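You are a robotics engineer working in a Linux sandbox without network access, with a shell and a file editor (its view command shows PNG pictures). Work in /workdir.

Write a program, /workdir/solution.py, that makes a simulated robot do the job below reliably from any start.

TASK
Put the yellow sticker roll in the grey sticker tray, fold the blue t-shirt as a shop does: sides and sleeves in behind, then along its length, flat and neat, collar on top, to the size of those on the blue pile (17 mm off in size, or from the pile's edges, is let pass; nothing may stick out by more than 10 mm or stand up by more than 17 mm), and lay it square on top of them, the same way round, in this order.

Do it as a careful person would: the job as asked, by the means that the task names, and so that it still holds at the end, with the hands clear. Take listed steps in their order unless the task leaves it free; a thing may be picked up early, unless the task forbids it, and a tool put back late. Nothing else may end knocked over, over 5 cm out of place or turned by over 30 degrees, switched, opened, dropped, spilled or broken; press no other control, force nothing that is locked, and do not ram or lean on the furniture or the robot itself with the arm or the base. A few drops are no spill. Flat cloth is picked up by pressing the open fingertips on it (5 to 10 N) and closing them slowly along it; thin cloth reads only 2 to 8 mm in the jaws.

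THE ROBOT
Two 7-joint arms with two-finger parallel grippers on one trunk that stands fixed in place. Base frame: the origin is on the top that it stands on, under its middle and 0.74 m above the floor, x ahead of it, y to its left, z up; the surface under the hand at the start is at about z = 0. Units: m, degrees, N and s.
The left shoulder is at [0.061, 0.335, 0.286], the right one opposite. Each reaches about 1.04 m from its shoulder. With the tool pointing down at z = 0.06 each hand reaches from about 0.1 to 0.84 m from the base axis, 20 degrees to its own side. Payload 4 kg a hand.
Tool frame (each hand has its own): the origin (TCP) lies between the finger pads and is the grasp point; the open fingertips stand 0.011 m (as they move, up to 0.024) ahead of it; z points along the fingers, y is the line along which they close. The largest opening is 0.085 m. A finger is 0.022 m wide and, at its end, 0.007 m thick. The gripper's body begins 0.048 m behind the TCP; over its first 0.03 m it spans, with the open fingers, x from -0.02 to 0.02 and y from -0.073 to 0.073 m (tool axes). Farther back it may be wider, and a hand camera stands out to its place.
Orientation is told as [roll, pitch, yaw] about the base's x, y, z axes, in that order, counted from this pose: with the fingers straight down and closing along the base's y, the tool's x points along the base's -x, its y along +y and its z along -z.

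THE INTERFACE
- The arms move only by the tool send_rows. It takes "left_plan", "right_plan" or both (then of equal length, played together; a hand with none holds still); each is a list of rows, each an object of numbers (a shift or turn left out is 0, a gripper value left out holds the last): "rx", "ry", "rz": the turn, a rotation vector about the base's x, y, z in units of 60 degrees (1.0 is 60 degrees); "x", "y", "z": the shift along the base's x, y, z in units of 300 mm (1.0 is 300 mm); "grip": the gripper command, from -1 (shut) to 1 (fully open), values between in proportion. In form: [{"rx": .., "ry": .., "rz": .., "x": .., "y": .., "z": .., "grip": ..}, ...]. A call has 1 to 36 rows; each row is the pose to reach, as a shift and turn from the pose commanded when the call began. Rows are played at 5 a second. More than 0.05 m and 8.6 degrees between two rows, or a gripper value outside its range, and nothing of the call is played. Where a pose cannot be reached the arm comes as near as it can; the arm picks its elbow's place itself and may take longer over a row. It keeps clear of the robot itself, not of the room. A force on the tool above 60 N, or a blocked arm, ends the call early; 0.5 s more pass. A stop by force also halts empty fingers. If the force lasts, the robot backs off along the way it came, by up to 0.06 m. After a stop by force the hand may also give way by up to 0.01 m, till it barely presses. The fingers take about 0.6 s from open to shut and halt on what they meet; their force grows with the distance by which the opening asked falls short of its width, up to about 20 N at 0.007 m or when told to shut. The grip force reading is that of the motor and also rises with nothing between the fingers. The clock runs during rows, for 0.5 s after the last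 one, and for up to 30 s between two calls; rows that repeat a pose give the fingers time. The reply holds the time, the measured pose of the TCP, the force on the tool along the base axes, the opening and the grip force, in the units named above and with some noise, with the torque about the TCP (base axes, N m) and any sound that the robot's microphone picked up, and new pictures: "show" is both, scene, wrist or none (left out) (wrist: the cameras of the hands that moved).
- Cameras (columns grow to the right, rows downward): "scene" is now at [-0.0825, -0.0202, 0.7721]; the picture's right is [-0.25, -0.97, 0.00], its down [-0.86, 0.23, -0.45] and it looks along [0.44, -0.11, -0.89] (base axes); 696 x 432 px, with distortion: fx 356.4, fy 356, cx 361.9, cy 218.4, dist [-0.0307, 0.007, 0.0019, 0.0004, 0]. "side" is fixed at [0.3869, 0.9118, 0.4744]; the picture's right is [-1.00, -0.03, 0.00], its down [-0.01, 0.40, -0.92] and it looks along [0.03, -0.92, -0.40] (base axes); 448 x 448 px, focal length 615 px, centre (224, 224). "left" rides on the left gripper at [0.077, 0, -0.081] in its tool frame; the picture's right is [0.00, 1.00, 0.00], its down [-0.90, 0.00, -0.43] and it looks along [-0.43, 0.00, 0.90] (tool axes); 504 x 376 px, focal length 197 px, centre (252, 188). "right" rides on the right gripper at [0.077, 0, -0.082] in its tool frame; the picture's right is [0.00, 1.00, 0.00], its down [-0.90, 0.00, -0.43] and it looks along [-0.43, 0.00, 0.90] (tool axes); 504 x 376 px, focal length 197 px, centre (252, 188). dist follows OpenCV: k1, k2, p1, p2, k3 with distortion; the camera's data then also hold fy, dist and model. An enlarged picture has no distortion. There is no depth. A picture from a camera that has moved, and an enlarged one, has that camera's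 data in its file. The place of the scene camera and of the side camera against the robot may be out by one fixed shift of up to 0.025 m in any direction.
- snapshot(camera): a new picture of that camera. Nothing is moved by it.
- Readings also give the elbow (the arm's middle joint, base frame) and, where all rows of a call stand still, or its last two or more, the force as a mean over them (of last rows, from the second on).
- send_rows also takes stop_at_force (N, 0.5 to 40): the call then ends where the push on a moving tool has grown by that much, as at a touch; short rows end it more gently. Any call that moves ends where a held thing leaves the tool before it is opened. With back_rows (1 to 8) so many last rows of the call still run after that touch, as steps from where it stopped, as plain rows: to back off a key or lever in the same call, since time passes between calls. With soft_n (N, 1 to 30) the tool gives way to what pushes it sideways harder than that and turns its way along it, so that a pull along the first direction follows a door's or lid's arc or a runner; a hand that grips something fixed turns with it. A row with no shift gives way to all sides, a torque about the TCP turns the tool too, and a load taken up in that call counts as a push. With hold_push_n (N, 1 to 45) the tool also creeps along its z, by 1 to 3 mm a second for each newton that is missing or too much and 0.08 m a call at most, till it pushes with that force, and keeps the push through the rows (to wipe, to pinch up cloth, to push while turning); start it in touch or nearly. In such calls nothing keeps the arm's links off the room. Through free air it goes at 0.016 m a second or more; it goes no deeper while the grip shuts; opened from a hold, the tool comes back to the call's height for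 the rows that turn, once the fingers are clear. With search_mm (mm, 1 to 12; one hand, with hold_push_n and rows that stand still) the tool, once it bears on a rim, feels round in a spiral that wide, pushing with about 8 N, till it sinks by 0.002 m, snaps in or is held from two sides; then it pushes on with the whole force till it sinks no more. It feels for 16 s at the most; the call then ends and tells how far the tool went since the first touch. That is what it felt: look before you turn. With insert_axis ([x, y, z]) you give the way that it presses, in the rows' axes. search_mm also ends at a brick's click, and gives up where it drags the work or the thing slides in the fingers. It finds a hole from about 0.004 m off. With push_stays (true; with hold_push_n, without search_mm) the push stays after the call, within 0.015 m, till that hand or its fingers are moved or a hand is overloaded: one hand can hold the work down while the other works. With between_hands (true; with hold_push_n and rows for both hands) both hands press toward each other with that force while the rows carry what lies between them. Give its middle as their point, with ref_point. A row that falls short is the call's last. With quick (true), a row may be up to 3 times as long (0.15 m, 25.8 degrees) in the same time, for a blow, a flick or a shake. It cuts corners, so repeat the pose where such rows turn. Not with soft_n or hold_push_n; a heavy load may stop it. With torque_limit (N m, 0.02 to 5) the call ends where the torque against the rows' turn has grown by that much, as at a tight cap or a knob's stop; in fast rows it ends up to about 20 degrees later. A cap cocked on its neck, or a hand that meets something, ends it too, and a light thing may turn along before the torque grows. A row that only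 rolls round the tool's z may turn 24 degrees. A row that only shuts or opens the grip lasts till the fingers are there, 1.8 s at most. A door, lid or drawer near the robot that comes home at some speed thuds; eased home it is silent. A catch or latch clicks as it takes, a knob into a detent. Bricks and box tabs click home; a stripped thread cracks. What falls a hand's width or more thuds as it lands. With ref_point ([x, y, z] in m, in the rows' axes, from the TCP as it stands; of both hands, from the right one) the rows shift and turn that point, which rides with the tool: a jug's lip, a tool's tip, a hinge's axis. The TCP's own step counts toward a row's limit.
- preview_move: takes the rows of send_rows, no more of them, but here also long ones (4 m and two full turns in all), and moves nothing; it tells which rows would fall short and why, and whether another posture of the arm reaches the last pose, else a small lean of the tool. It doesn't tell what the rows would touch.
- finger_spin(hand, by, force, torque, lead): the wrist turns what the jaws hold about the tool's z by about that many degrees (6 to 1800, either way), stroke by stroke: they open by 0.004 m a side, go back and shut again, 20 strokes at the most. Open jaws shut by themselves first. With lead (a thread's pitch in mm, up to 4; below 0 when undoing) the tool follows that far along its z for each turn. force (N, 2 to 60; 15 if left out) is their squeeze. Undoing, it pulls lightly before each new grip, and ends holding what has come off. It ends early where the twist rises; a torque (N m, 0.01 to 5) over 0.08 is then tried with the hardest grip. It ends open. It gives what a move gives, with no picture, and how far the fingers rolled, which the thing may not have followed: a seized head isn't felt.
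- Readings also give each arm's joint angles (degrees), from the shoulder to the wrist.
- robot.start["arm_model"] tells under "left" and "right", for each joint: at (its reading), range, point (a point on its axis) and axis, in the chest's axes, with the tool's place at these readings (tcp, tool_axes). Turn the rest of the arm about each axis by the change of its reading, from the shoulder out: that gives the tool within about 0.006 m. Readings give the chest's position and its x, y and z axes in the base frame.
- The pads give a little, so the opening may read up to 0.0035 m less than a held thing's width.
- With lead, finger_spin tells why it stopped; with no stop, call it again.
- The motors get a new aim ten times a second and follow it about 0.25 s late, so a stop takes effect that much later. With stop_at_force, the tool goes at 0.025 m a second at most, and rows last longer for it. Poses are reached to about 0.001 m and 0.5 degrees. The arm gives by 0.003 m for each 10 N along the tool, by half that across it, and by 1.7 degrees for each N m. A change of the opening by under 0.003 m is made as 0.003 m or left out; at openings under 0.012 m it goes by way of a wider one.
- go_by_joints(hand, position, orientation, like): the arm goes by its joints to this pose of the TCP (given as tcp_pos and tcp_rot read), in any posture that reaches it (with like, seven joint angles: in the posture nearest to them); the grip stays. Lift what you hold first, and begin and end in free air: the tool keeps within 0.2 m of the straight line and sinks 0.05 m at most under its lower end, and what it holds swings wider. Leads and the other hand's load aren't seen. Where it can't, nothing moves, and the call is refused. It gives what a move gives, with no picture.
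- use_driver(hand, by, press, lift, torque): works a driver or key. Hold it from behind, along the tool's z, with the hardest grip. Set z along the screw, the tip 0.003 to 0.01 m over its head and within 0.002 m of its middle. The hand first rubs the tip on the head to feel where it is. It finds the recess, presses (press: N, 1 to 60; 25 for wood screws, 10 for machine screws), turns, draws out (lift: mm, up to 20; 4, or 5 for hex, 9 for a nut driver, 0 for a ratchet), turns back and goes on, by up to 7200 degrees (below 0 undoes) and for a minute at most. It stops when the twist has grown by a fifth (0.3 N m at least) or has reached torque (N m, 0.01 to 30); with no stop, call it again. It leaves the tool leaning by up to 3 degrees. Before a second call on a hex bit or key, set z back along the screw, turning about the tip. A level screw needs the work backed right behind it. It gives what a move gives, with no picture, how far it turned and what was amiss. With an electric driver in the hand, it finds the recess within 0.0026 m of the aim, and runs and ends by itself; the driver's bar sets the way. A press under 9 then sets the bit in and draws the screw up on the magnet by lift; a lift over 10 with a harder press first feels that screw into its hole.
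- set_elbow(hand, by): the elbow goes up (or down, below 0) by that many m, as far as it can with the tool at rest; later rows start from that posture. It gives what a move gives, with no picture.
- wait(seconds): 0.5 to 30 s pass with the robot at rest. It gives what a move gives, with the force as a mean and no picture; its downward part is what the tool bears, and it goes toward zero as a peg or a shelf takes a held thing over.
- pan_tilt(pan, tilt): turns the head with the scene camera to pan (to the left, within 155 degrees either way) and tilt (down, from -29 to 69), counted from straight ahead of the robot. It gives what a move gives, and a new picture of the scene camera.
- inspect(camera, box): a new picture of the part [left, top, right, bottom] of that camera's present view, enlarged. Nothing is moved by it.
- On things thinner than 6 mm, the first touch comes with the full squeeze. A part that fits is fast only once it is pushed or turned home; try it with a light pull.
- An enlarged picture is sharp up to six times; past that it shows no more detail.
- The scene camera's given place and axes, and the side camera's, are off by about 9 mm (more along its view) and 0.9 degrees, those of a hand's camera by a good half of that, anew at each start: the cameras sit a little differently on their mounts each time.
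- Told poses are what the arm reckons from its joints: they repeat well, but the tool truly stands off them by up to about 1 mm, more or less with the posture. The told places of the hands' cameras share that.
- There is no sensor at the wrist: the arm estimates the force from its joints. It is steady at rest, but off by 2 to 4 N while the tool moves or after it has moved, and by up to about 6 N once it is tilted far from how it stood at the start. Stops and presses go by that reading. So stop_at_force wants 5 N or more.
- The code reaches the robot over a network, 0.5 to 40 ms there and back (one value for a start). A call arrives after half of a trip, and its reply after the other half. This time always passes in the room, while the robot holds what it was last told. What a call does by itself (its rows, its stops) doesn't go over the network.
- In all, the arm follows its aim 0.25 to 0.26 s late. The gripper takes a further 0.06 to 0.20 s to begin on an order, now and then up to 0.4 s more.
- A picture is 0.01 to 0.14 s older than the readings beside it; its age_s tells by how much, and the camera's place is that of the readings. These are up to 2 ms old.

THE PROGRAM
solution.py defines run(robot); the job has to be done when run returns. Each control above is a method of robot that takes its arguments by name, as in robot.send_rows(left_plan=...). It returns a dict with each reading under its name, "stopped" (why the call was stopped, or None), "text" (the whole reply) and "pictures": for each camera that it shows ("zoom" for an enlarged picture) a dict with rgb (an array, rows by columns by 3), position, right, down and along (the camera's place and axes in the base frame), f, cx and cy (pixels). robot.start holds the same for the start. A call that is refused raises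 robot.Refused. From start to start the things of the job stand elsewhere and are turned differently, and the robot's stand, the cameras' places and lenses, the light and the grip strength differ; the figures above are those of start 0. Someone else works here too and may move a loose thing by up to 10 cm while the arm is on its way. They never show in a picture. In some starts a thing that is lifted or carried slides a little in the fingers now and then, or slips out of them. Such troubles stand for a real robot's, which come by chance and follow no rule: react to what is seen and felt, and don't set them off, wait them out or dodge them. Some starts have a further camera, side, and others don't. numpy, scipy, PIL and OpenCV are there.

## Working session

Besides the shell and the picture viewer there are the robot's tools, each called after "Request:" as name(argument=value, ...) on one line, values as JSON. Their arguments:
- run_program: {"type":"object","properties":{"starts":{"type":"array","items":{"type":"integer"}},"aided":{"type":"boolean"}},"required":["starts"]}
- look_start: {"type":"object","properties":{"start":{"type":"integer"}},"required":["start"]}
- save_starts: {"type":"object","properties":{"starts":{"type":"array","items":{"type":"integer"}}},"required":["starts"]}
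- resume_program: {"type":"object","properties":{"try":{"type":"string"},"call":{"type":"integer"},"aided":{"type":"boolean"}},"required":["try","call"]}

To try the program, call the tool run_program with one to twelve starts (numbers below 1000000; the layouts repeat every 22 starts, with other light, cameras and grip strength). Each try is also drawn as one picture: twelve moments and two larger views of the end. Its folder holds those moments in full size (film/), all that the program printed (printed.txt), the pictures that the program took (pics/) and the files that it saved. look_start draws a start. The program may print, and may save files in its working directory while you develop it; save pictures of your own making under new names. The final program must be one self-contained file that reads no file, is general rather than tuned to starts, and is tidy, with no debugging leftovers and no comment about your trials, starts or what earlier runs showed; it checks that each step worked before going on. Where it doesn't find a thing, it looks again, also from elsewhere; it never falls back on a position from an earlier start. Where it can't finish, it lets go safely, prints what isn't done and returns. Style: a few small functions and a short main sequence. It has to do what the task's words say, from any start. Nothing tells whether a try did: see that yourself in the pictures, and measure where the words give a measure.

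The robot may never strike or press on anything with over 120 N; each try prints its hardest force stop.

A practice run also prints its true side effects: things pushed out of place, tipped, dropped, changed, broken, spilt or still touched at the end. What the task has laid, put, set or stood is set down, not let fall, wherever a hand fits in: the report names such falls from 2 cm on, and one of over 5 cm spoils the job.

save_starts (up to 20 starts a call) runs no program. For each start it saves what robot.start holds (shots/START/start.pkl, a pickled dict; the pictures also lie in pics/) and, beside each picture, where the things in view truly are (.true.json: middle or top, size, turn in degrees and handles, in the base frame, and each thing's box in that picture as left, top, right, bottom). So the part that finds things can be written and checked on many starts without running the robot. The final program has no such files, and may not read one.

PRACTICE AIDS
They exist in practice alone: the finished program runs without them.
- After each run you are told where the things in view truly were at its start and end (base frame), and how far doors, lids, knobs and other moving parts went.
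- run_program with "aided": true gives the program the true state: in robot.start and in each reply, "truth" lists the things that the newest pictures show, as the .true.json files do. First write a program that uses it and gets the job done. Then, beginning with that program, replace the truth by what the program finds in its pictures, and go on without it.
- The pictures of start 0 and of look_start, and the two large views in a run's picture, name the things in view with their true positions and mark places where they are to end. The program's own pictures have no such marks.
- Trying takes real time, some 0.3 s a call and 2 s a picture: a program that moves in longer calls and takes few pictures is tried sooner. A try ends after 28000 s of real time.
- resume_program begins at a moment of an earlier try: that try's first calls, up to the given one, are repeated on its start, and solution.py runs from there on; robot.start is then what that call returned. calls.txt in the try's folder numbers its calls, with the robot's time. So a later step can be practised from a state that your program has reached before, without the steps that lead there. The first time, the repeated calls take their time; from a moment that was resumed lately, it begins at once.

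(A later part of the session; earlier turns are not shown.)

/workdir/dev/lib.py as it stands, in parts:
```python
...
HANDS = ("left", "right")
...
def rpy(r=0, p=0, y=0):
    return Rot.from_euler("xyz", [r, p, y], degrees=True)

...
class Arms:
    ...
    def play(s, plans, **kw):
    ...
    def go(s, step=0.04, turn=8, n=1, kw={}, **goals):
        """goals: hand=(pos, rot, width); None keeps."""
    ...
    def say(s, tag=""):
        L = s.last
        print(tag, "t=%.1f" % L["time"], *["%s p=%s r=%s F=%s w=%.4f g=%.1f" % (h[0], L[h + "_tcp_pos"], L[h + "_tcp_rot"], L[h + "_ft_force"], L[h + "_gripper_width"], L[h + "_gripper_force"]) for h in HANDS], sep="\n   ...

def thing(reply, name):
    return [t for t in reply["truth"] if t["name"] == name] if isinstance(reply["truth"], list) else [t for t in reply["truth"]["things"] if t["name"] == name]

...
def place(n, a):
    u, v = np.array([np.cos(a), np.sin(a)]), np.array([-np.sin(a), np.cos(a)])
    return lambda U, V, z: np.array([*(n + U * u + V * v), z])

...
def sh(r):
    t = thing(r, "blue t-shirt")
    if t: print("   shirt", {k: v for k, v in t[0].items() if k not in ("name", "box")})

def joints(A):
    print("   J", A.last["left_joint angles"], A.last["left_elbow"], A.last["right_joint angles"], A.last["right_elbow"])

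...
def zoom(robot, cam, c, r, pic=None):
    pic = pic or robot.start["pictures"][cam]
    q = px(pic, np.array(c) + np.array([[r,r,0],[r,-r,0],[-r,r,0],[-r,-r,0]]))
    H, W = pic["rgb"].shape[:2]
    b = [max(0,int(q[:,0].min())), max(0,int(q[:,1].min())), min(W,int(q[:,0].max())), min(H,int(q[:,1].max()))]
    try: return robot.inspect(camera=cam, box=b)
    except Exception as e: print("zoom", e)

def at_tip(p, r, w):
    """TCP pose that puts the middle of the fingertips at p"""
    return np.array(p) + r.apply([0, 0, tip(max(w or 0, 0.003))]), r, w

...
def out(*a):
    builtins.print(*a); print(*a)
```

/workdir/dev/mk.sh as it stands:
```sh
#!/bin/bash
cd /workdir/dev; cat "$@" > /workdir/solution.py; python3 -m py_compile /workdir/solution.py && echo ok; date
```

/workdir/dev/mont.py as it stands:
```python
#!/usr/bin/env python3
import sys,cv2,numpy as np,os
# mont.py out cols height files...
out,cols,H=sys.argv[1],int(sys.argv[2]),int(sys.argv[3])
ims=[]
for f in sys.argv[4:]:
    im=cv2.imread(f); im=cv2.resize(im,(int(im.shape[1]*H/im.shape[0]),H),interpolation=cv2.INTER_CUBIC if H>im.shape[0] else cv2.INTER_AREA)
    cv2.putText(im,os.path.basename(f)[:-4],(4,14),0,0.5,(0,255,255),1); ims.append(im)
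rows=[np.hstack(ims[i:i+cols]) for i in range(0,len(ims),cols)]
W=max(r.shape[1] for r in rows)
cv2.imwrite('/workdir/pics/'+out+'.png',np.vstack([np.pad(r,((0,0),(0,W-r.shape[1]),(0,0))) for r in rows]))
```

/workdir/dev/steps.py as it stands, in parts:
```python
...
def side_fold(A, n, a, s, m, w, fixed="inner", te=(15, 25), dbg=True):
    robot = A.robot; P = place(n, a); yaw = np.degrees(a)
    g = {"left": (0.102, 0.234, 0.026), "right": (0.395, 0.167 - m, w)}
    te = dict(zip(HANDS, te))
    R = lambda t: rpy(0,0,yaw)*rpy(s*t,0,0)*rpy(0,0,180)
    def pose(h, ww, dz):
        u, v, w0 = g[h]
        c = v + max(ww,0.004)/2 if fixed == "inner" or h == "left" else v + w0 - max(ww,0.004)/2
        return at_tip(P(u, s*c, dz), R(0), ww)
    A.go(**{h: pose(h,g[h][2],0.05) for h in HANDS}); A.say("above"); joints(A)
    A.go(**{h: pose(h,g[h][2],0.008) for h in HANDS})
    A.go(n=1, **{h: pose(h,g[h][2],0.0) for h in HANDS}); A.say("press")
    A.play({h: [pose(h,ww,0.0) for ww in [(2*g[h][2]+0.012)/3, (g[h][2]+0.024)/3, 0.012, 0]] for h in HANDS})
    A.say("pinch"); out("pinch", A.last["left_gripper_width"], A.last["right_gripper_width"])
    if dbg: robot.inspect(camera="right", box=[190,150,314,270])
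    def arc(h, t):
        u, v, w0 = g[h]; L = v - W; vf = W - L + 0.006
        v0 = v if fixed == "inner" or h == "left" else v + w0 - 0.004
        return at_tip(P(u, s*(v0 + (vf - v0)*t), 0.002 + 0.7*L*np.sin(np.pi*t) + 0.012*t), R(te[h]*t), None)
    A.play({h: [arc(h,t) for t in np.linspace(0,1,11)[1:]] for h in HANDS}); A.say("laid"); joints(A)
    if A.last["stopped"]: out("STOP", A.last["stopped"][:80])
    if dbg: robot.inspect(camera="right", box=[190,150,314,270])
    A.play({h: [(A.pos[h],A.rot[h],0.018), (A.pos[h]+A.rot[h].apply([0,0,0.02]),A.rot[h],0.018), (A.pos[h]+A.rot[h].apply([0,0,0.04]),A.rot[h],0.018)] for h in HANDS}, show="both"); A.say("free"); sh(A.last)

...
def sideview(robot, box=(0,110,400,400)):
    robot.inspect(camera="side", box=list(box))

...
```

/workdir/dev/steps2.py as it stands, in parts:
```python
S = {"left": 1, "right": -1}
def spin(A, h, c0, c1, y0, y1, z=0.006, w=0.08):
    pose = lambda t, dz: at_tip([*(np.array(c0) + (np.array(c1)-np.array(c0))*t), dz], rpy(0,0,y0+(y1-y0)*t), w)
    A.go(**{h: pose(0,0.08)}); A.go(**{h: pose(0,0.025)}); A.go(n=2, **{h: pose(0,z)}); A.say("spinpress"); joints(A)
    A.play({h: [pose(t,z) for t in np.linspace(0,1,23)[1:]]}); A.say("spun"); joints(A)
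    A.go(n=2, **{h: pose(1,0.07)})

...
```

View /workdir/pics/m.png

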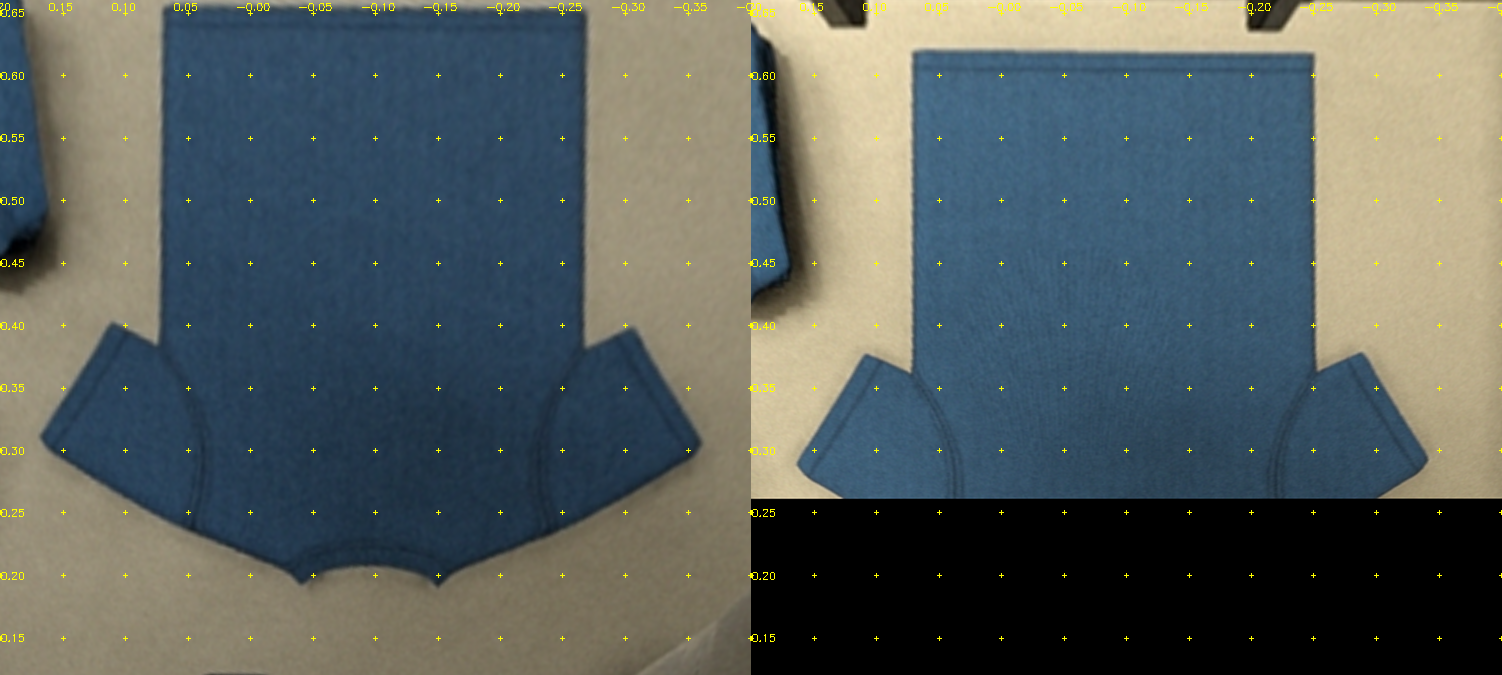

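```bash
cd /workdir; cat > dev/e8.py <<'EOF'
def run(robot):
    A = Arms(robot); T0=time.time()
    pc, pyaw = np.array([0.513,0.246]), 5.0
    n = np.array(thing(A.last,"blue t-shirt")[0]["neck"][:2]); sh(A.last)
    c0 = n + [0.10, 0.003]; c1 = np.array([0.40,-0.06])
    spin(A, "left", c0, c1, -55, -231)
    A.go(left=([0.42,0.2,0.2], rpy(0,0,-150)), kw=dict(show="scene")); sh(A.last)
    zoom(robot,"scene",[*c1,0],0.17,A.last["pictures"]["scene"])
    n = np.array(thing(A.last,"blue t-shirt")[0]["neck"][:2])
    vv, ui, w, z = 0.068, 0.042, 0.044, 0.003
    P = place(n, 0.0)
    R = lambda h, yaw, t, lean: rpy(0,0,yaw)*rpy(0,t,0)*rpy(-S[h]*lean,0,0)*rpy(0,0,-90*S[h])
    def pose(h, ww, dz):
        t = np.degrees(np.arcsin(0.005/(max(ww,0.018)+0.007)))
        return at_tip(P(-ui + max(ww,0.014)/2, S[h]*vv, dz), R(h,0,t,4), ww)
    A.go(**{h: at_tip(P(-0.02,S[h]*(vv+0.02),0.10), R(h,0,5,4), w) for h in HANDS})
    A.go(**{h: pose(h,w,0.022) for h in HANDS}); A.go(n=2, **{h: pose(h,w,z) for h in HANDS}); A.say("press"); joints(A)
    A.play({h: [pose(h,ww,z) for ww in [*np.linspace(w,0.02,5)[1:], 0]] for h in HANDS}); A.say("grasp")
    out("grasp", [A.last[h+"_gripper_width"] for h in HANDS]); robot.inspect(camera="left", box=[130,110,374,290])
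    Lh = 0.213 - ui + 0.008
    path = {h: [at_tip(P(-ui - 0.10*(1-np.cos(f)), S[h]*vv, 0.003+(Lh+0.07)*np.sin(f)), R(h,0,12*np.cos(f),4), None) for f in np.linspace(0,np.pi/2,11)[1:]] for h in HANDS}
    A.play(path, show="scene"); A.say("hang"); joints(A); sideview(robot)
    Q = place(pc + 0.1145*np.array([np.cos(np.radians(pyaw)), np.sin(np.radians(pyaw))]), np.radians(pyaw))
    LE = {"left":4, "right":12}
    A.go(step=0.03, **{h: at_tip(Q(0.01,S[h]*vv,Lh+0.065), R(h,pyaw,-25,LE[h]), None) for h in HANDS}); A.say("over"); joints(A)
    A.go(n=2, **{h: at_tip(Q(0.01,S[h]*vv,Lh+0.04), R(h,pyaw,-25,LE[h]), None) for h in HANDS}); sideview(robot)
    path = {h: [] for h in HANDS}
    for t in np.linspace(0,1,14)[1:]:
        f = np.pi/2*t
        for h in HANDS: path[h].append(at_tip(Q(0.01 - (Lh+0.01)*np.sin(f)**1.15, S[h]*vv, 0.06 + (Lh+0.04-0.06)*abs(np.cos(f))**1.15), R(h,pyaw,-25*(1-t),LE[h]+(4-LE[h])*t), None))
    A.play({h: p[:6] for h, p in path.items()}); sideview(robot)
    A.play({h: p[6:] for h, p in path.items()}); A.say("laid"); joints(A); sideview(robot,(0,200,260,420))
    A.play({h: [at_tip(Q(-Lh-d, S[h]*vv, 0.06), R(h,pyaw,0,4), ww) for d, ww in [(0.005,0.022),(0.01,0.03)]] for h in HANDS}); sideview(robot,(0,200,260,420))
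    A.play({h: [at_tip(Q(-Lh-d, S[h]*vv, 0.06), R(h,pyaw,0,4), ww) for d, ww in [(0.03,0.03),(0.05,0.03),(0.07,0.03)]] for h in HANDS}); sideview(robot,(0,200,260,420)); A.say("swept")
    A.go(step=0.03, **{h: (A.pos[h]+A.rot[h].apply([0,0,0.07]),) for h in HANDS})
    A.go(left=([0.45,0.45,0.25],), right=([0.5,-0.1,0.25],), kw=dict(show="scene")); sh(A.last); sideview(robot,(0,230,260,420))
    zoom(robot,"scene",[*pc,0.05],0.16,A.last["pictures"]["scene"])
    out(time.time()-T0)
EOF
dev/mk.sh lib.py steps.py steps2.py e8.py
```

```text
ok
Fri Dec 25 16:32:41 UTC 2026
```

Request:
resume_program(try="runs/008_start0", call=38, aided=true)

```text
start 0: the program ran to its end; ended at 110 s after 29 calls; force stops 0; side effects: none; picture: runs/010_start0/film.png
truly, at the start (base frame, m): yellow sticker roll middle [0.539, 0.252, 0.054], turned 94.0 degrees; day tray top [0.266, 0.289, 0.004], turned 103.0 degrees; blue t-shirt middle [0.389, -0.1, 0.002], its own corners (two of the hem, then the upper outer ends) [[0.62, 0.067, 0.002], [0.62, -0.266, 0.002], [0.274, -0.352, 0.003], [0.274, 0.152, 0.003]], the middle of its top edge [0.186, -0.1, 0.002], 100% lying open; folded blue t-shirt middle [0.513, 0.246, 0.031], turned 95.0 degrees; folded blue t-shirt middle [0.511, 0.251, 0.01], turned 93.0 degrees; pliers middle [0.27, 0.588, 0.068], turned 170.0 degrees; grey sticker tray middle [0.266, 0.289, 0.011], turned 103.0 degrees
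truly, at the end (base frame, m): yellow sticker roll middle [0.266, 0.289, 0.016], turned 92.0 degrees; day tray top [0.266, 0.289, 0.004], turned 103.0 degrees; blue t-shirt middle [0.534, 0.145, 0.043], its own corners (two of the hem, then the upper outer ends) [[0.422, 0.199, 0.061], [0.58, 0.178, 0.106], [0.562, 0.22, 0.067], [0.525, 0.215, 0.055]], the middle of its top edge [0.484, 0.073, 0.041], 22% lying open; pliers middle [0.27, 0.588, 0.068], turned 170.0 degrees; folded blue t-shirt middle [0.513, 0.246, 0.031], turned 95.0 degrees; folded blue t-shirt middle [0.511, 0.251, 0.01], turned 93.0 degrees; grey sticker tray middle [0.266, 0.289, 0.011], turned 103.0 degrees
grasp [0.0013, 0.0063]
160.52216362953186
```

```bash
cd /workdir; grep -v "^   J" runs/010_start0/log.txt | cut -c1-330; python3 dev/mont.py m 4 330 runs/010_start0/pics/*zoom.png
```

```text
   shirt {'centre': [0.289, -0.048, 0.011], 'corners': [[0.176, 0.039, 0.005], [0.182, -0.145, 0.004], [0.388, -0.139, 0.005], [0.383, 0.05, 0.015]], 'top_z': 0.04, 'own_corners': [[0.189, -0.007, 0.007], [0.184, -0.091, 0.008], [0.253, -0.01, 0.012], [0.263, -0.097, 0.009]], 'lies_open': 0.29, 'neck': [0.173, -0.053, 0.002]}
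spinpress | t=77.1 | l p=[0.2734, -0.0499, 0.02] r=[0.2, -0.1, -55.0] F=[0.7, 1.6, 5.6] w=0.0813 g=1.3 | r p=[0.42, -0.2704, 0.2203] r=[0.6, -0.1, 149.7] F=[-1.9, -1.4, 0.2] w=0.0244 g=0.0
spun | t=82.0 | l p=[0.3996, -0.0614, 0.0204] r=[0.3, 0.4, 129.1] F=[0.3, 0.4, 4.7] w=0.0813 g=1.8 | r p=[0.42, -0.2704, 0.2203] r=[0.6, -0.1, 149.7] F=[-1.9, -1.3, 0.2] w=0.0244 g=0.1
   shirt {'centre': [0.381, -0.064, 0.011], 'corners': [[0.266, 0.007, 0.005], [0.307, -0.178, 0.013], [0.508, -0.127, 0.006], [0.467, 0.051, 0.005]], 'top_z': 0.035, 'own_corners': [[0.485, -0.083, 0.006], [0.476, -0.004, 0.007], [0.422, -0.095, 0.014], [0.398, -0.012, 0.009]], 'lies_open': 0.29, 'neck': [0.496, -0.036, 0.002]}
press | t=92.1 | l p=[0.4787, 0.0324, 0.0264] r=[-5.7, -4.0, -89.5] F=[0.0, 0.7, 5.2] w=0.0443 g=0.8 | r p=[0.4777, -0.1051, 0.0273] r=[5.3, -3.8, 90.0] F=[-1.3, -2.9, 8.1] w=0.0443 g=1.3
grasp | t=93.6 | l p=[0.4682, 0.0325, 0.0292] r=[-11.3, -3.9, -89.3] F=[0.8, 1.0, 4.8] w=0.0013 g=2.4 | r p=[0.467, -0.1046, 0.0303] r=[11.2, -3.7, 89.4] F=[-0.5, -1.0, 7.8] w=0.0063 g=11.7
grasp [0.0013, 0.0063]
hang | t=96.2 | l p=[0.3539, 0.0338, 0.2755] r=[0.2, -3.9, -90.1] F=[0.1, 0.5, 0.2] w=0.0000 g=0.1 | r p=[0.3534, -0.1058, 0.2761] r=[-0.3, -3.9, 90.1] F=[0.7, -0.7, -0.5] w=0.0053 g=19.9
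over | t=99.8 | l p=[0.6209, 0.3252, 0.2652] r=[24.8, -3.4, -86.6] F=[0.5, -0.6, -0.4] w=0.0000 g=0.0 | r p=[0.6324, 0.1834, 0.2647] r=[-25.6, -10.5, 100.1] F=[0.1, -0.4, -1.3] w=0.0053 g=19.8
laid | t=104.4 | l p=[0.4428, 0.3088, 0.0835] r=[-0.1, -3.8, -84.9] F=[0.8, 1.8, 0.2] w=0.0000 g=0.1 | r p=[0.4547, 0.1711, 0.0841] r=[-0.2, -3.8, 95.1] F=[-0.8, -1.4, 0.3] w=0.0053 g=19.8
swept | t=106.6 | l p=[0.3727, 0.3026, 0.0826] r=[0.0, -3.9, -85.0] F=[0.6, 0.8, 0.1] w=0.0300 g=0.1 | r p=[0.3852, 0.1645, 0.0832] r=[-0.3, -3.9, 95.0] F=[-1.1, 0.2, 0.0] w=0.0304 g=0.2
   shirt {'centre': [0.534, 0.145, 0.043], 'corners': [[0.388, 0.163, 0.033], [0.527, 0.054, 0.012], [0.628, 0.137, 0.03], [0.583, 0.235, 0.057]], 'top_z': 0.106, 'own_corners': [[0.422, 0.199, 0.061], [0.58, 0.178, 0.106], [0.562, 0.22, 0.067], [0.525, 0.215, 0.055]], 'lies_open': 0.22, 'neck': [0.484, 0.073, 0.041]}
160.52216362953186
```

View /workdir/pics/m.png

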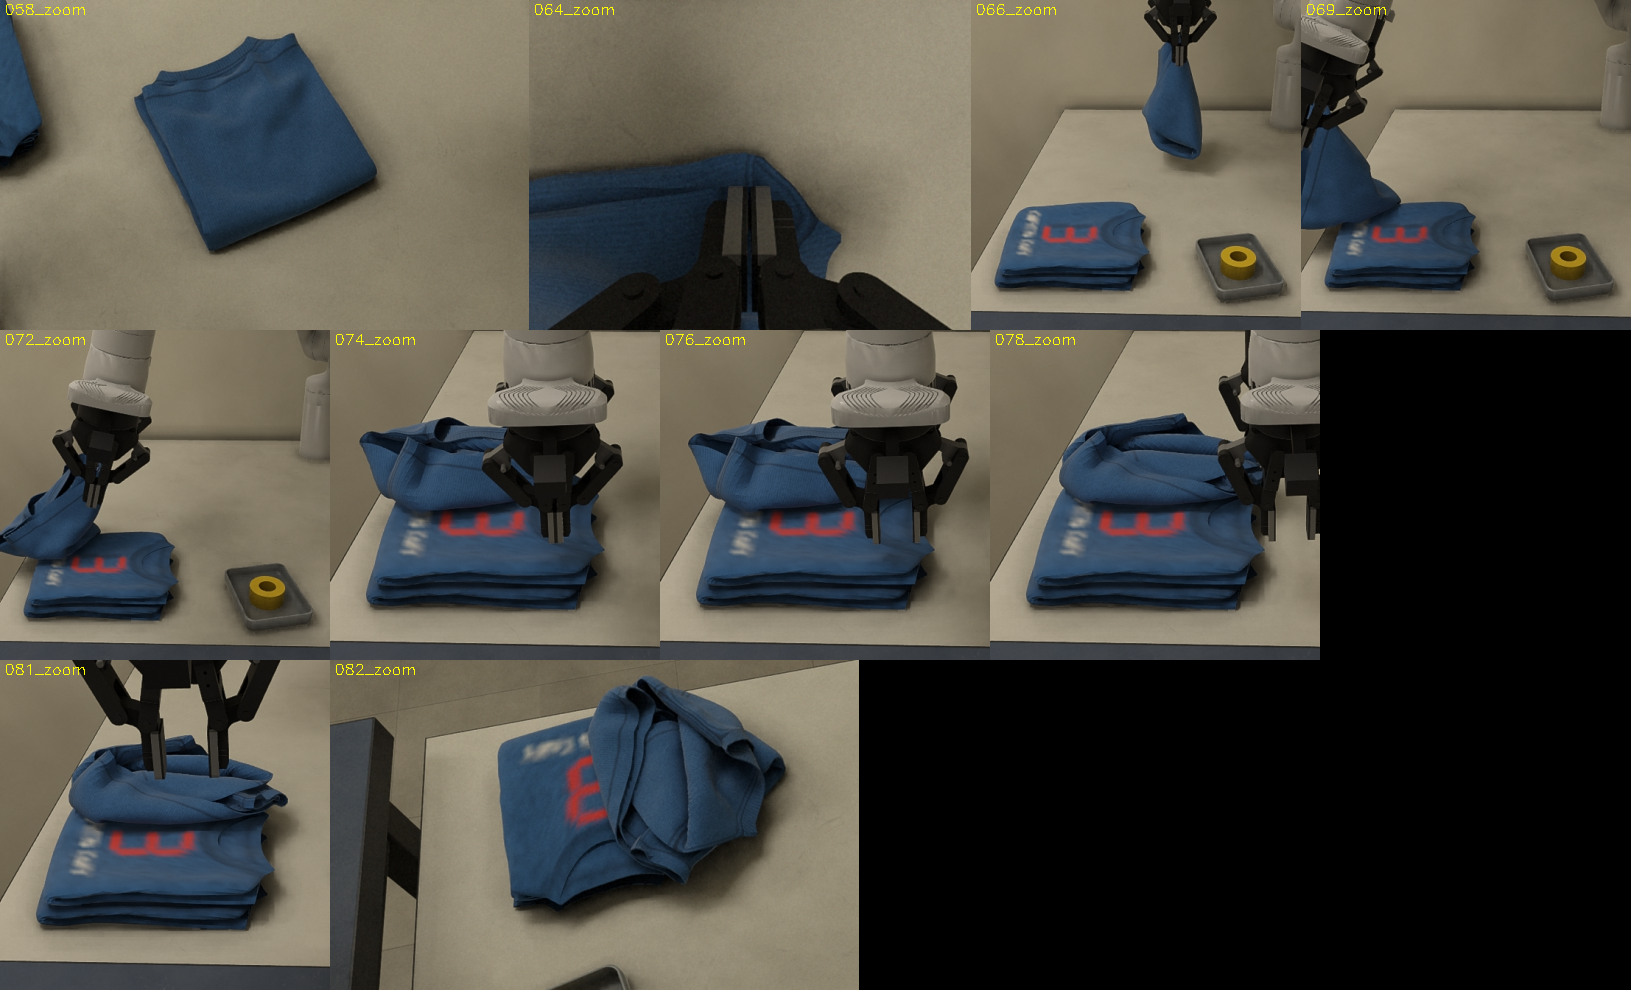

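```bash
cd /workdir; cat >> dev/steps2.py <<'EOF'

def packet(reply):
    """neck, angle from neck to fold, fold middle"""
    t = thing(reply, "blue t-shirt")[0]
    n = np.array(t["neck"][:2]); c = np.array(t["corners"])[:, :2]
    f = c[np.argsort(-np.linalg.norm(c-n, axis=1))[:2]].mean(0)
    return n, np.arctan2(*(f-n)[::-1]), f
EOF
python3 - <<'EOF'
s=open('/workdir/dev/e8.py').read()
s=s.replace('-55, -231)','-52, -240)')
s=s.replace('''    n = np.array(thing(A.last,"blue t-shirt")[0]["neck"][:2])
    vv,''','''    n, a, f = packet(A.last); a = (a % (2*np.pi)) - np.pi; Y = np.degrees(a); out("packet", n, Y, np.linalg.norm(f-n))
    vv,''')
s=s.replace('P = place(n, 0.0)','P = place(n, a)').replace('R(h,0,','R(h,Y,')
open('/workdir/dev/e8.py','w').write(s)
EOF
dev/mk.sh lib.py steps.py steps2.py e8.py
```

```text
ok
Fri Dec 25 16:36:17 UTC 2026
```

Request:
resume_program(try="runs/008_start0", call=38, aided=true)

```text
start 0: the program ran to its end; ended at 107 s after 29 calls; force stops 0; side effects: none; picture: runs/011_start0/film.png
truly, at the start (base frame, m): yellow sticker roll middle [0.539, 0.252, 0.054], turned 94.0 degrees; day tray top [0.266, 0.289, 0.004], turned 103.0 degrees; blue t-shirt middle [0.389, -0.1, 0.002], its own corners (two of the hem, then the upper outer ends) [[0.62, 0.067, 0.002], [0.62, -0.266, 0.002], [0.274, -0.352, 0.003], [0.274, 0.152, 0.003]], the middle of its top edge [0.186, -0.1, 0.002], 100% lying open; folded blue t-shirt middle [0.513, 0.246, 0.031], turned 95.0 degrees; folded blue t-shirt middle [0.511, 0.251, 0.01], turned 93.0 degrees; pliers middle [0.27, 0.588, 0.068], turned 170.0 degrees; grey sticker tray middle [0.266, 0.289, 0.011], turned 103.0 degrees
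truly, at the end (base frame, m): yellow sticker roll middle [0.266, 0.289, 0.016], turned 92.0 degrees; day tray top [0.266, 0.289, 0.004], turned 103.0 degrees; blue t-shirt middle [0.504, 0.244, 0.055], its own corners (two of the hem, then the upper outer ends) [[0.418, 0.195, 0.055], [0.402, 0.28, 0.056], [0.499, 0.208, 0.051], [0.462, 0.28, 0.055]], the middle of its top edge [0.389, 0.244, 0.047], 28% lying open; pliers middle [0.27, 0.588, 0.068], turned 170.0 degrees; folded blue t-shirt middle [0.513, 0.246, 0.031], turned 95.0 degrees; folded blue t-shirt middle [0.511, 0.251, 0.01], turned 93.0 degrees; grey sticker tray middle [0.266, 0.289, 0.011], turned 103.0 degrees
packet [ 0.499 -0.062] -0.26649007605840797 0.215002325568818
grasp [0.0076, 0.0057]
196.71561789512634
```

```bash
cd /workdir; grep -E "shirt|press|grasp|STOP|swept" runs/011_start0/log.txt | cut -c1-330; python3 dev/mont.py m 4 330 runs/011_start0/pics/*zoom.png
```

```text
   shirt {'centre': [0.289, -0.048, 0.011], 'corners': [[0.176, 0.039, 0.005], [0.182, -0.145, 0.004], [0.388, -0.139, 0.005], [0.383, 0.05, 0.015]], 'top_z': 0.04, 'own_corners': [[0.189, -0.007, 0.007], [0.184, -0.091, 0.008], [0.253, -0.01, 0.012], [0.263, -0.097, 0.009]], 'lies_open': 0.29, 'neck': [0.173, -0.053, 0.002]}
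spinpress | t=76.3 | l p=[0.2733, -0.0505, 0.0206] r=[0.0, 0.0, -51.8] F=[0.5, 1.1, 4.7] w=0.0813 g=1.2 | r p=[0.4199, -0.2706, 0.2202] r=[0.6, -0.1, 149.7] F=[-1.9, -1.4, 0.2] w=0.0244 g=0.0
   shirt {'centre': [0.381, -0.062, 0.011], 'corners': [[0.286, 0.034, 0.005], [0.282, -0.156, 0.013], [0.49, -0.152, 0.005], [0.492, 0.03, 0.006]], 'top_z': 0.035, 'own_corners': [[0.477, -0.104, 0.006], [0.488, -0.025, 0.007], [0.414, -0.101, 0.014], [0.41, -0.015, 0.008]], 'lies_open': 0.3, 'neck': [0.499, -0.062, 0.002]}
press | t=89.5 | l p=[0.4815, 0.0067, 0.0272] r=[-5.9, -4.1, -89.6] F=[-0.2, 1.3, 5.3] w=0.0443 g=0.8 | r p=[0.481, -0.1313, 0.0271] r=[5.5, -3.9, 89.5] F=[-1.0, -1.3, 8.1] w=0.0447 g=2.2
grasp | t=91.0 | l p=[0.471, 0.0065, 0.0307] r=[-11.4, -4.2, -89.4] F=[1.2, 0.0, 6.7] w=0.0076 g=13.1 | r p=[0.47, -0.1312, 0.0305] r=[10.8, -3.8, 89.4] F=[0.2, -1.4, 8.8] w=0.0057 g=10.3
grasp [0.0076, 0.0057]
swept | t=103.8 | l p=[0.3724, 0.3029, 0.0827] r=[0.2, -3.8, -84.9] F=[0.4, -0.8, 0.5] w=0.0300 g=0.0 | r p=[0.3849, 0.1648, 0.0837] r=[-0.6, -3.9, 95.3] F=[-1.1, -0.8, 0.6] w=0.0296 g=0.2
   shirt {'centre': [0.504, 0.244, 0.055], 'corners': [[0.4, 0.332, 0.042], [0.399, 0.142, 0.053], [0.606, 0.162, 0.048], [0.583, 0.346, 0.08]], 'top_z': 0.088, 'own_corners': [[0.418, 0.195, 0.055], [0.402, 0.28, 0.056], [0.499, 0.208, 0.051], [0.462, 0.28, 0.055]], 'lies_open': 0.28, 'neck': [0.389, 0.244, 0.047]}
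```

View /workdir/pics/m.png

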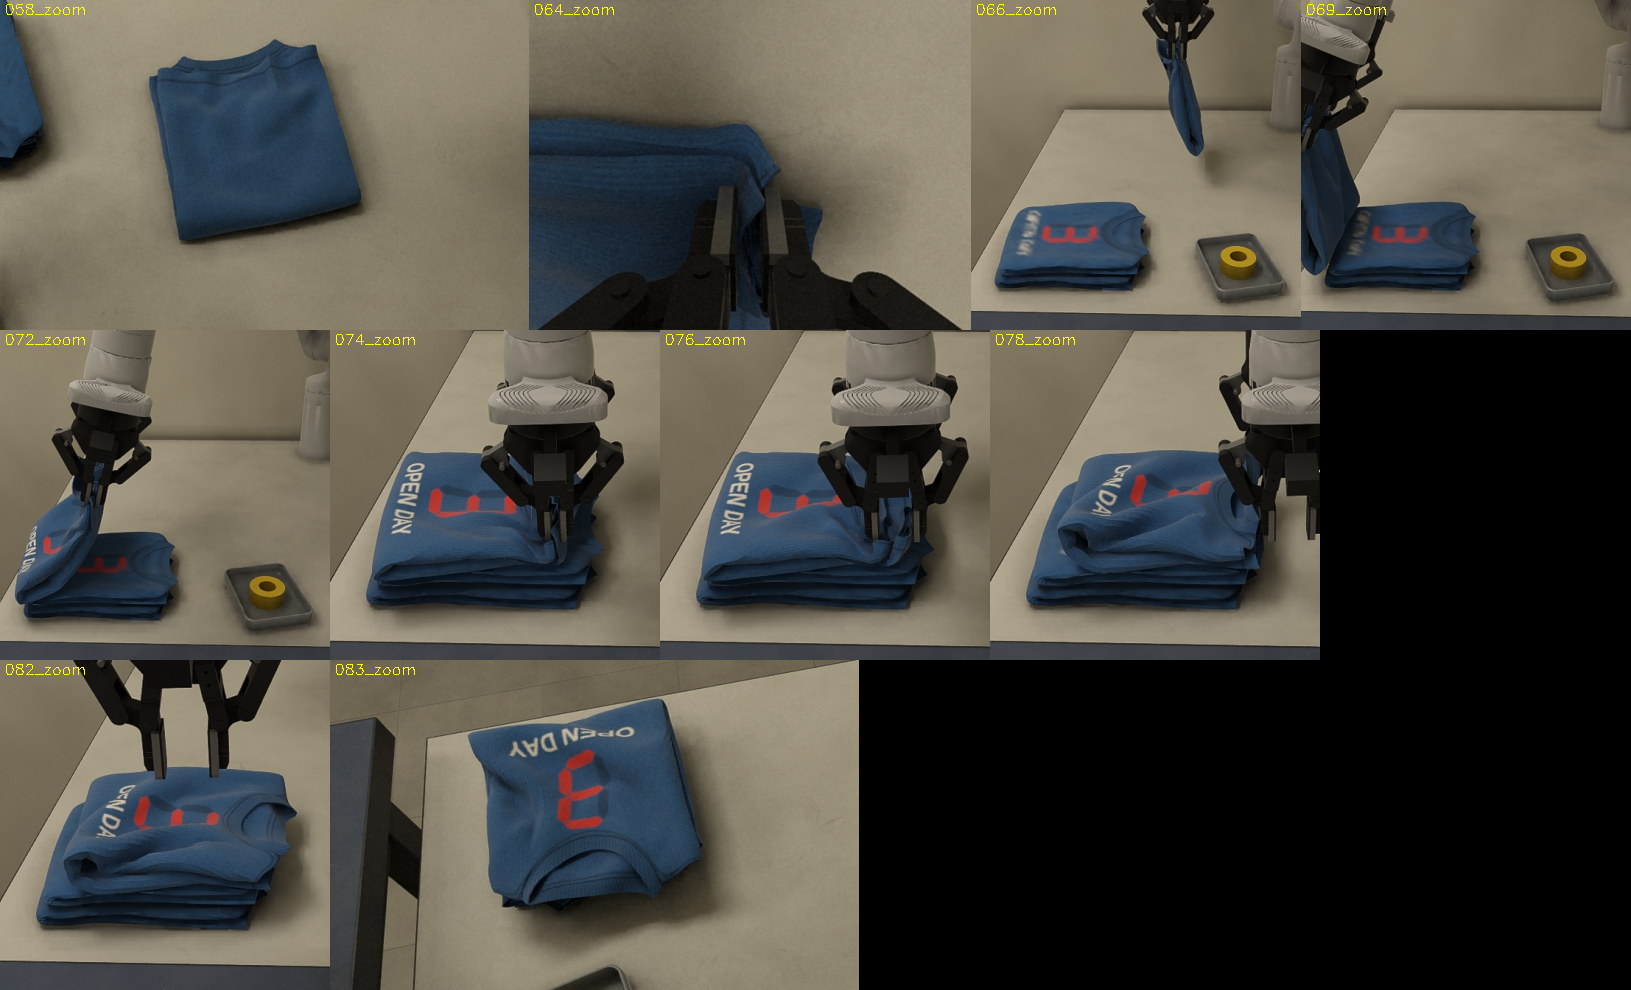

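```bash
cd /workdir; tail -n +36 runs/011_start0/calls.txt | tr '\n' ';'; cat > dev/e9.py <<'EOF'
def run(robot):
    A = Arms(robot); T0=time.time()
    pc, pyaw = np.array([0.513,0.246]), 5.0
    vv, ui = 0.068, 0.042
    R = lambda h, yaw, t, lean: rpy(0,0,yaw)*rpy(0,t,0)*rpy(-S[h]*lean,0,0)*rpy(0,0,-90*S[h])
    Lh = 0.213 - ui + 0.008
    Q = place(pc + 0.1145*np.array([np.cos(np.radians(pyaw)), np.sin(np.radians(pyaw))]), np.radians(pyaw))
    rows = lambda L: A.play({h: [at_tip(Q(-Lh-d, S[h]*vv, z), R(h,pyaw,0,4), ww) for d, z, ww in L] for h in HANDS})
    rows([(0.006,0.062,0.02),(0.013,0.064,0.035),(0.025,0.066,0.06)]); sideview(robot,(0,220,260,400)); robot.inspect(camera="left", box=[130,110,374,290])
    rows([(0.03,0.08,0.06),(0.04,0.11,0.06),(0.04,0.15,0.06)]); sideview(robot,(0,220,260,400))
    A.go(step=0.049, left=([0.40,0.45,0.25],), right=([0.5,-0.1,0.25],), kw=dict(show="scene")); sh(A.last)
    zoom(robot,"scene",[*pc,0.05],0.16,A.last["pictures"]["scene"])
    out(time.time()-T0)
EOF
dev/mk.sh lib.py steps.py steps2.py e9.py
```

```text
36 68.5 s inspect;37 70.1 s send_rows;38 72.4 s send_rows;39 74.5 s send_rows;40 75.4 s send_rows;41 76.3 s send_rows;42 81.3 s send_rows;43 82.2 s send_rows;44 85.1 s send_rows;45 85.2 s inspect;46 87.5 s send_rows;47 88.6 s send_rows;48 89.5 s send_rows;49 91.0 s send_rows;50 91.1 s inspect;51 93.6 s send_rows;52 93.6 s inspect;53 97.0 s send_rows;54 97.9 s send_rows;55 97.9 s inspect;56 99.7 s send_rows;57 99.7 s inspect;58 101.6 s send_rows;59 101.7 s inspect;60 102.6 s send_rows;61 102.6 s inspect;62 103.8 s send_rows;63 103.8 s inspect;64 104.9 s send_rows;65 107.2 s send_rows;66 107.2 s inspect;67 107.3 s inspect;ok
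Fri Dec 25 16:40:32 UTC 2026
```

Request:
resume_program(try="runs/011_start0", call=58, aided=true)

```text
start 0: the program ran to its end; ended at 106 s after 7 calls; force stops 0; side effects: none; picture: runs/012_start0/film.png
truly, at the start (base frame, m): yellow sticker roll middle [0.539, 0.252, 0.054], turned 94.0 degrees; day tray top [0.266, 0.289, 0.004], turned 103.0 degrees; blue t-shirt middle [0.389, -0.1, 0.002], its own corners (two of the hem, then the upper outer ends) [[0.62, 0.067, 0.002], [0.62, -0.266, 0.002], [0.274, -0.352, 0.003], [0.274, 0.152, 0.003]], the middle of its top edge [0.186, -0.1, 0.002], 100% lying open; folded blue t-shirt middle [0.513, 0.246, 0.031], turned 95.0 degrees; folded blue t-shirt middle [0.511, 0.251, 0.01], turned 93.0 degrees; pliers middle [0.27, 0.588, 0.068], turned 170.0 degrees; grey sticker tray middle [0.266, 0.289, 0.011], turned 103.0 degrees
truly, at the end (base frame, m): yellow sticker roll middle [0.266, 0.289, 0.016], turned 92.0 degrees; day tray top [0.266, 0.289, 0.004], turned 103.0 degrees; blue t-shirt middle [0.516, 0.246, 0.054], its own corners (two of the hem, then the upper outer ends) [[0.424, 0.194, 0.058], [0.406, 0.279, 0.061], [0.506, 0.206, 0.056], [0.464, 0.272, 0.051]], the middle of its top edge [0.427, 0.232, 0.065], 27% lying open; pliers middle [0.27, 0.588, 0.068], turned 170.0 degrees; folded blue t-shirt middle [0.513, 0.246, 0.031], turned 95.0 degrees; grey sticker tray middle [0.266, 0.289, 0.011], turned 103.0 degrees; folded blue t-shirt middle [0.511, 0.251, 0.01], turned 93.0 degrees
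25.242849111557007
```

```bash
cd /workdir; grep -E "shirt|press|grasp|STOP|swept" runs/012_start0/log.txt | cut -c1-330; python3 dev/mont.py m 2 400 runs/012_start0/pics/*zoom.png
```

```text
   shirt {'centre': [0.516, 0.246, 0.054], 'corners': [[0.403, 0.328, 0.055], [0.431, 0.137, 0.063], [0.621, 0.167, 0.046], [0.602, 0.355, 0.05]], 'top_z': 0.085, 'own_corners': [[0.424, 0.194, 0.058], [0.406, 0.279, 0.061], [0.506, 0.206, 0.056], [0.464, 0.272, 0.051]], 'lies_open': 0.27, 'neck': [0.427, 0.232, 0.065]}
```

View /workdir/pics/m.png

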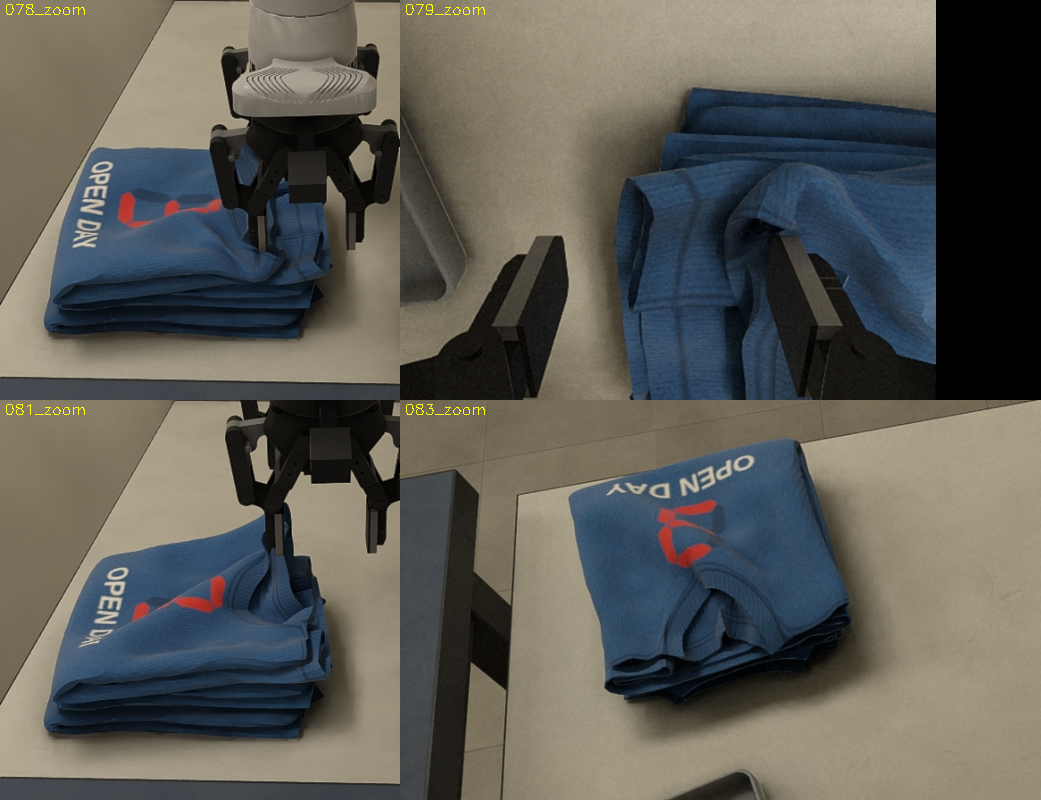

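```bash
cd /workdir; cat > dev/e9.py <<'EOF'
def run(robot):
    A = Arms(robot); T0=time.time()
    pc, pyaw = np.array([0.513,0.246]), 5.0
    vv, ui = 0.068, 0.042
    R = lambda h, yaw, t, lean: rpy(0,0,yaw)*rpy(0,t,0)*rpy(-S[h]*lean,0,0)*rpy(0,0,-90*S[h])
    Lh = 0.213 - ui + 0.008
    Q = place(pc + 0.1145*np.array([np.cos(np.radians(pyaw)), np.sin(np.radians(pyaw))]), np.radians(pyaw))
    rows = lambda L: A.play({h: [at_tip(Q(-Lh-d, S[h]*vv, z), R(h,pyaw,0,4), ww) for d, z, ww in L] for h in HANDS})
    for L in VAR: rows(L)
    A.go(step=0.049, left=([0.40,0.45,0.25],), right=([0.5,-0.1,0.25],), kw=dict(show="scene")); sh(A.last)
    sideview(robot,(0,220,260,400)); zoom(robot,"scene",[*pc,0.05],0.16,A.last["pictures"]["scene"])
EOF
cat > dev/var.sh <<'EOF'
#!/bin/bash
cd /workdir/dev; v="$1"; shift; echo "$v" > var.py; ./mk.sh var.py "$@" | head -1
EOF
chmod +x dev/var.sh
dev/var.sh 'VAR=[[(0.0,0.068,None),(0.008,0.068,0.025),(0.02,0.068,0.05)],[(0.04,0.068,0.05),(0.06,0.068,0.05),(0.08,0.072,0.05),(0.1,0.09,0.05),(0.1,0.13,0.05)]]' lib.py steps.py steps2.py e9.py
```

```text
ok
```

Request:
resume_program(try="runs/011_start0", call=58, aided=true)

```text
start 0: the program ran to its end; ended at 107 s after 5 calls; force stops 0; side effects: none; picture: runs/013_start0/film.png
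truly, at the start (base frame, m): yellow sticker roll middle [0.539, 0.252, 0.054], turned 94.0 degrees; day tray top [0.266, 0.289, 0.004], turned 103.0 degrees; blue t-shirt middle [0.389, -0.1, 0.002], its own corners (two of the hem, then the upper outer ends) [[0.62, 0.067, 0.002], [0.62, -0.266, 0.002], [0.274, -0.352, 0.003], [0.274, 0.152, 0.003]], the middle of its top edge [0.186, -0.1, 0.002], 100% lying open; folded blue t-shirt middle [0.513, 0.246, 0.031], turned 95.0 degrees; folded blue t-shirt middle [0.511, 0.251, 0.01], turned 93.0 degrees; pliers middle [0.27, 0.588, 0.068], turned 170.0 degrees; grey sticker tray middle [0.266, 0.289, 0.011], turned 103.0 degrees
truly, at the end (base frame, m): yellow sticker roll middle [0.266, 0.289, 0.016], turned 92.0 degrees; day tray top [0.266, 0.289, 0.004], turned 103.0 degrees; blue t-shirt middle [0.5, 0.244, 0.055], its own corners (two of the hem, then the upper outer ends) [[0.425, 0.194, 0.054], [0.403, 0.28, 0.055], [0.499, 0.207, 0.049], [0.468, 0.28, 0.054]], the middle of its top edge [0.387, 0.249, 0.034], 27% lying open; pliers middle [0.27, 0.588, 0.068], turned 170.0 degrees; folded blue t-shirt middle [0.513, 0.246, 0.031], turned 95.0 degrees; grey sticker tray middle [0.266, 0.289, 0.011], turned 103.0 degrees; folded blue t-shirt middle [0.511, 0.251, 0.01], turned 93.0 degrees; bench power supply cord middle [0.057, 0.631, 0.069]
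```

```bash
cd /workdir; dev/var.sh 'VAR=[[(-0.005,0.08,None),(-0.008,0.095,None)],[(0.0,0.095,0.025),(0.015,0.095,0.05),(0.04,0.095,0.05),(0.07,0.10,0.05),(0.08,0.13,0.05)]]' lib.py steps.py steps2.py e9.py
```

```text
ok
```

Request:
resume_program(try="runs/011_start0", call=58, aided=true)

```text
start 0: the program ran to its end; ended at 106 s after 5 calls; force stops 0; side effects: none; picture: runs/014_start0/film.png
truly, at the start (base frame, m): yellow sticker roll middle [0.539, 0.252, 0.054], turned 94.0 degrees; day tray top [0.266, 0.289, 0.004], turned 103.0 degrees; blue t-shirt middle [0.389, -0.1, 0.002], its own corners (two of the hem, then the upper outer ends) [[0.62, 0.067, 0.002], [0.62, -0.266, 0.002], [0.274, -0.352, 0.003], [0.274, 0.152, 0.003]], the middle of its top edge [0.186, -0.1, 0.002], 100% lying open; folded blue t-shirt middle [0.513, 0.246, 0.031], turned 95.0 degrees; folded blue t-shirt middle [0.511, 0.251, 0.01], turned 93.0 degrees; pliers middle [0.27, 0.588, 0.068], turned 170.0 degrees; grey sticker tray middle [0.266, 0.289, 0.011], turned 103.0 degrees
truly, at the end (base frame, m): yellow sticker roll middle [0.266, 0.289, 0.016], turned 92.0 degrees; day tray top [0.266, 0.289, 0.004], turned 103.0 degrees; blue t-shirt middle [0.522, 0.249, 0.053], its own corners (two of the hem, then the upper outer ends) [[0.422, 0.188, 0.059], [0.403, 0.277, 0.059], [0.506, 0.206, 0.056], [0.507, 0.293, 0.055]], the middle of its top edge [0.422, 0.238, 0.048], 28% lying open; pliers middle [0.27, 0.588, 0.068], turned 170.0 degrees; folded blue t-shirt middle [0.513, 0.246, 0.031], turned 95.0 degrees; grey sticker tray middle [0.266, 0.289, 0.011], turned 103.0 degrees; folded blue t-shirt middle [0.511, 0.251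, 0.01], turned 93.0 degrees; bench power supply cord middle [0.057, 0.631, 0.069]
```

```bash
cd /workdir; grep -hE "shirt|STOP" runs/01[34]_start0/log.txt | cut -c1-330; python3 dev/mont.py m 2 400 runs/01[34]_start0/pics/*zoom.png
```

```text
   shirt {'centre': [0.5, 0.244, 0.055], 'corners': [[0.399, 0.33, 0.047], [0.385, 0.151, 0.043], [0.603, 0.162, 0.053], [0.573, 0.347, 0.067]], 'top_z': 0.098, 'own_corners': [[0.425, 0.194, 0.054], [0.403, 0.28, 0.055], [0.499, 0.207, 0.049], [0.468, 0.28, 0.054]], 'lies_open': 0.27, 'neck': [0.387, 0.249, 0.034]}
   shirt {'centre': [0.522, 0.249, 0.053], 'corners': [[0.396, 0.325, 0.056], [0.425, 0.137, 0.039], [0.624, 0.169, 0.065], [0.602, 0.355, 0.042]], 'top_z': 0.077, 'own_corners': [[0.422, 0.188, 0.059], [0.403, 0.277, 0.059], [0.506, 0.206, 0.056], [0.507, 0.293, 0.055]], 'lies_open': 0.28, 'neck': [0.422, 0.238, 0.048]}
```

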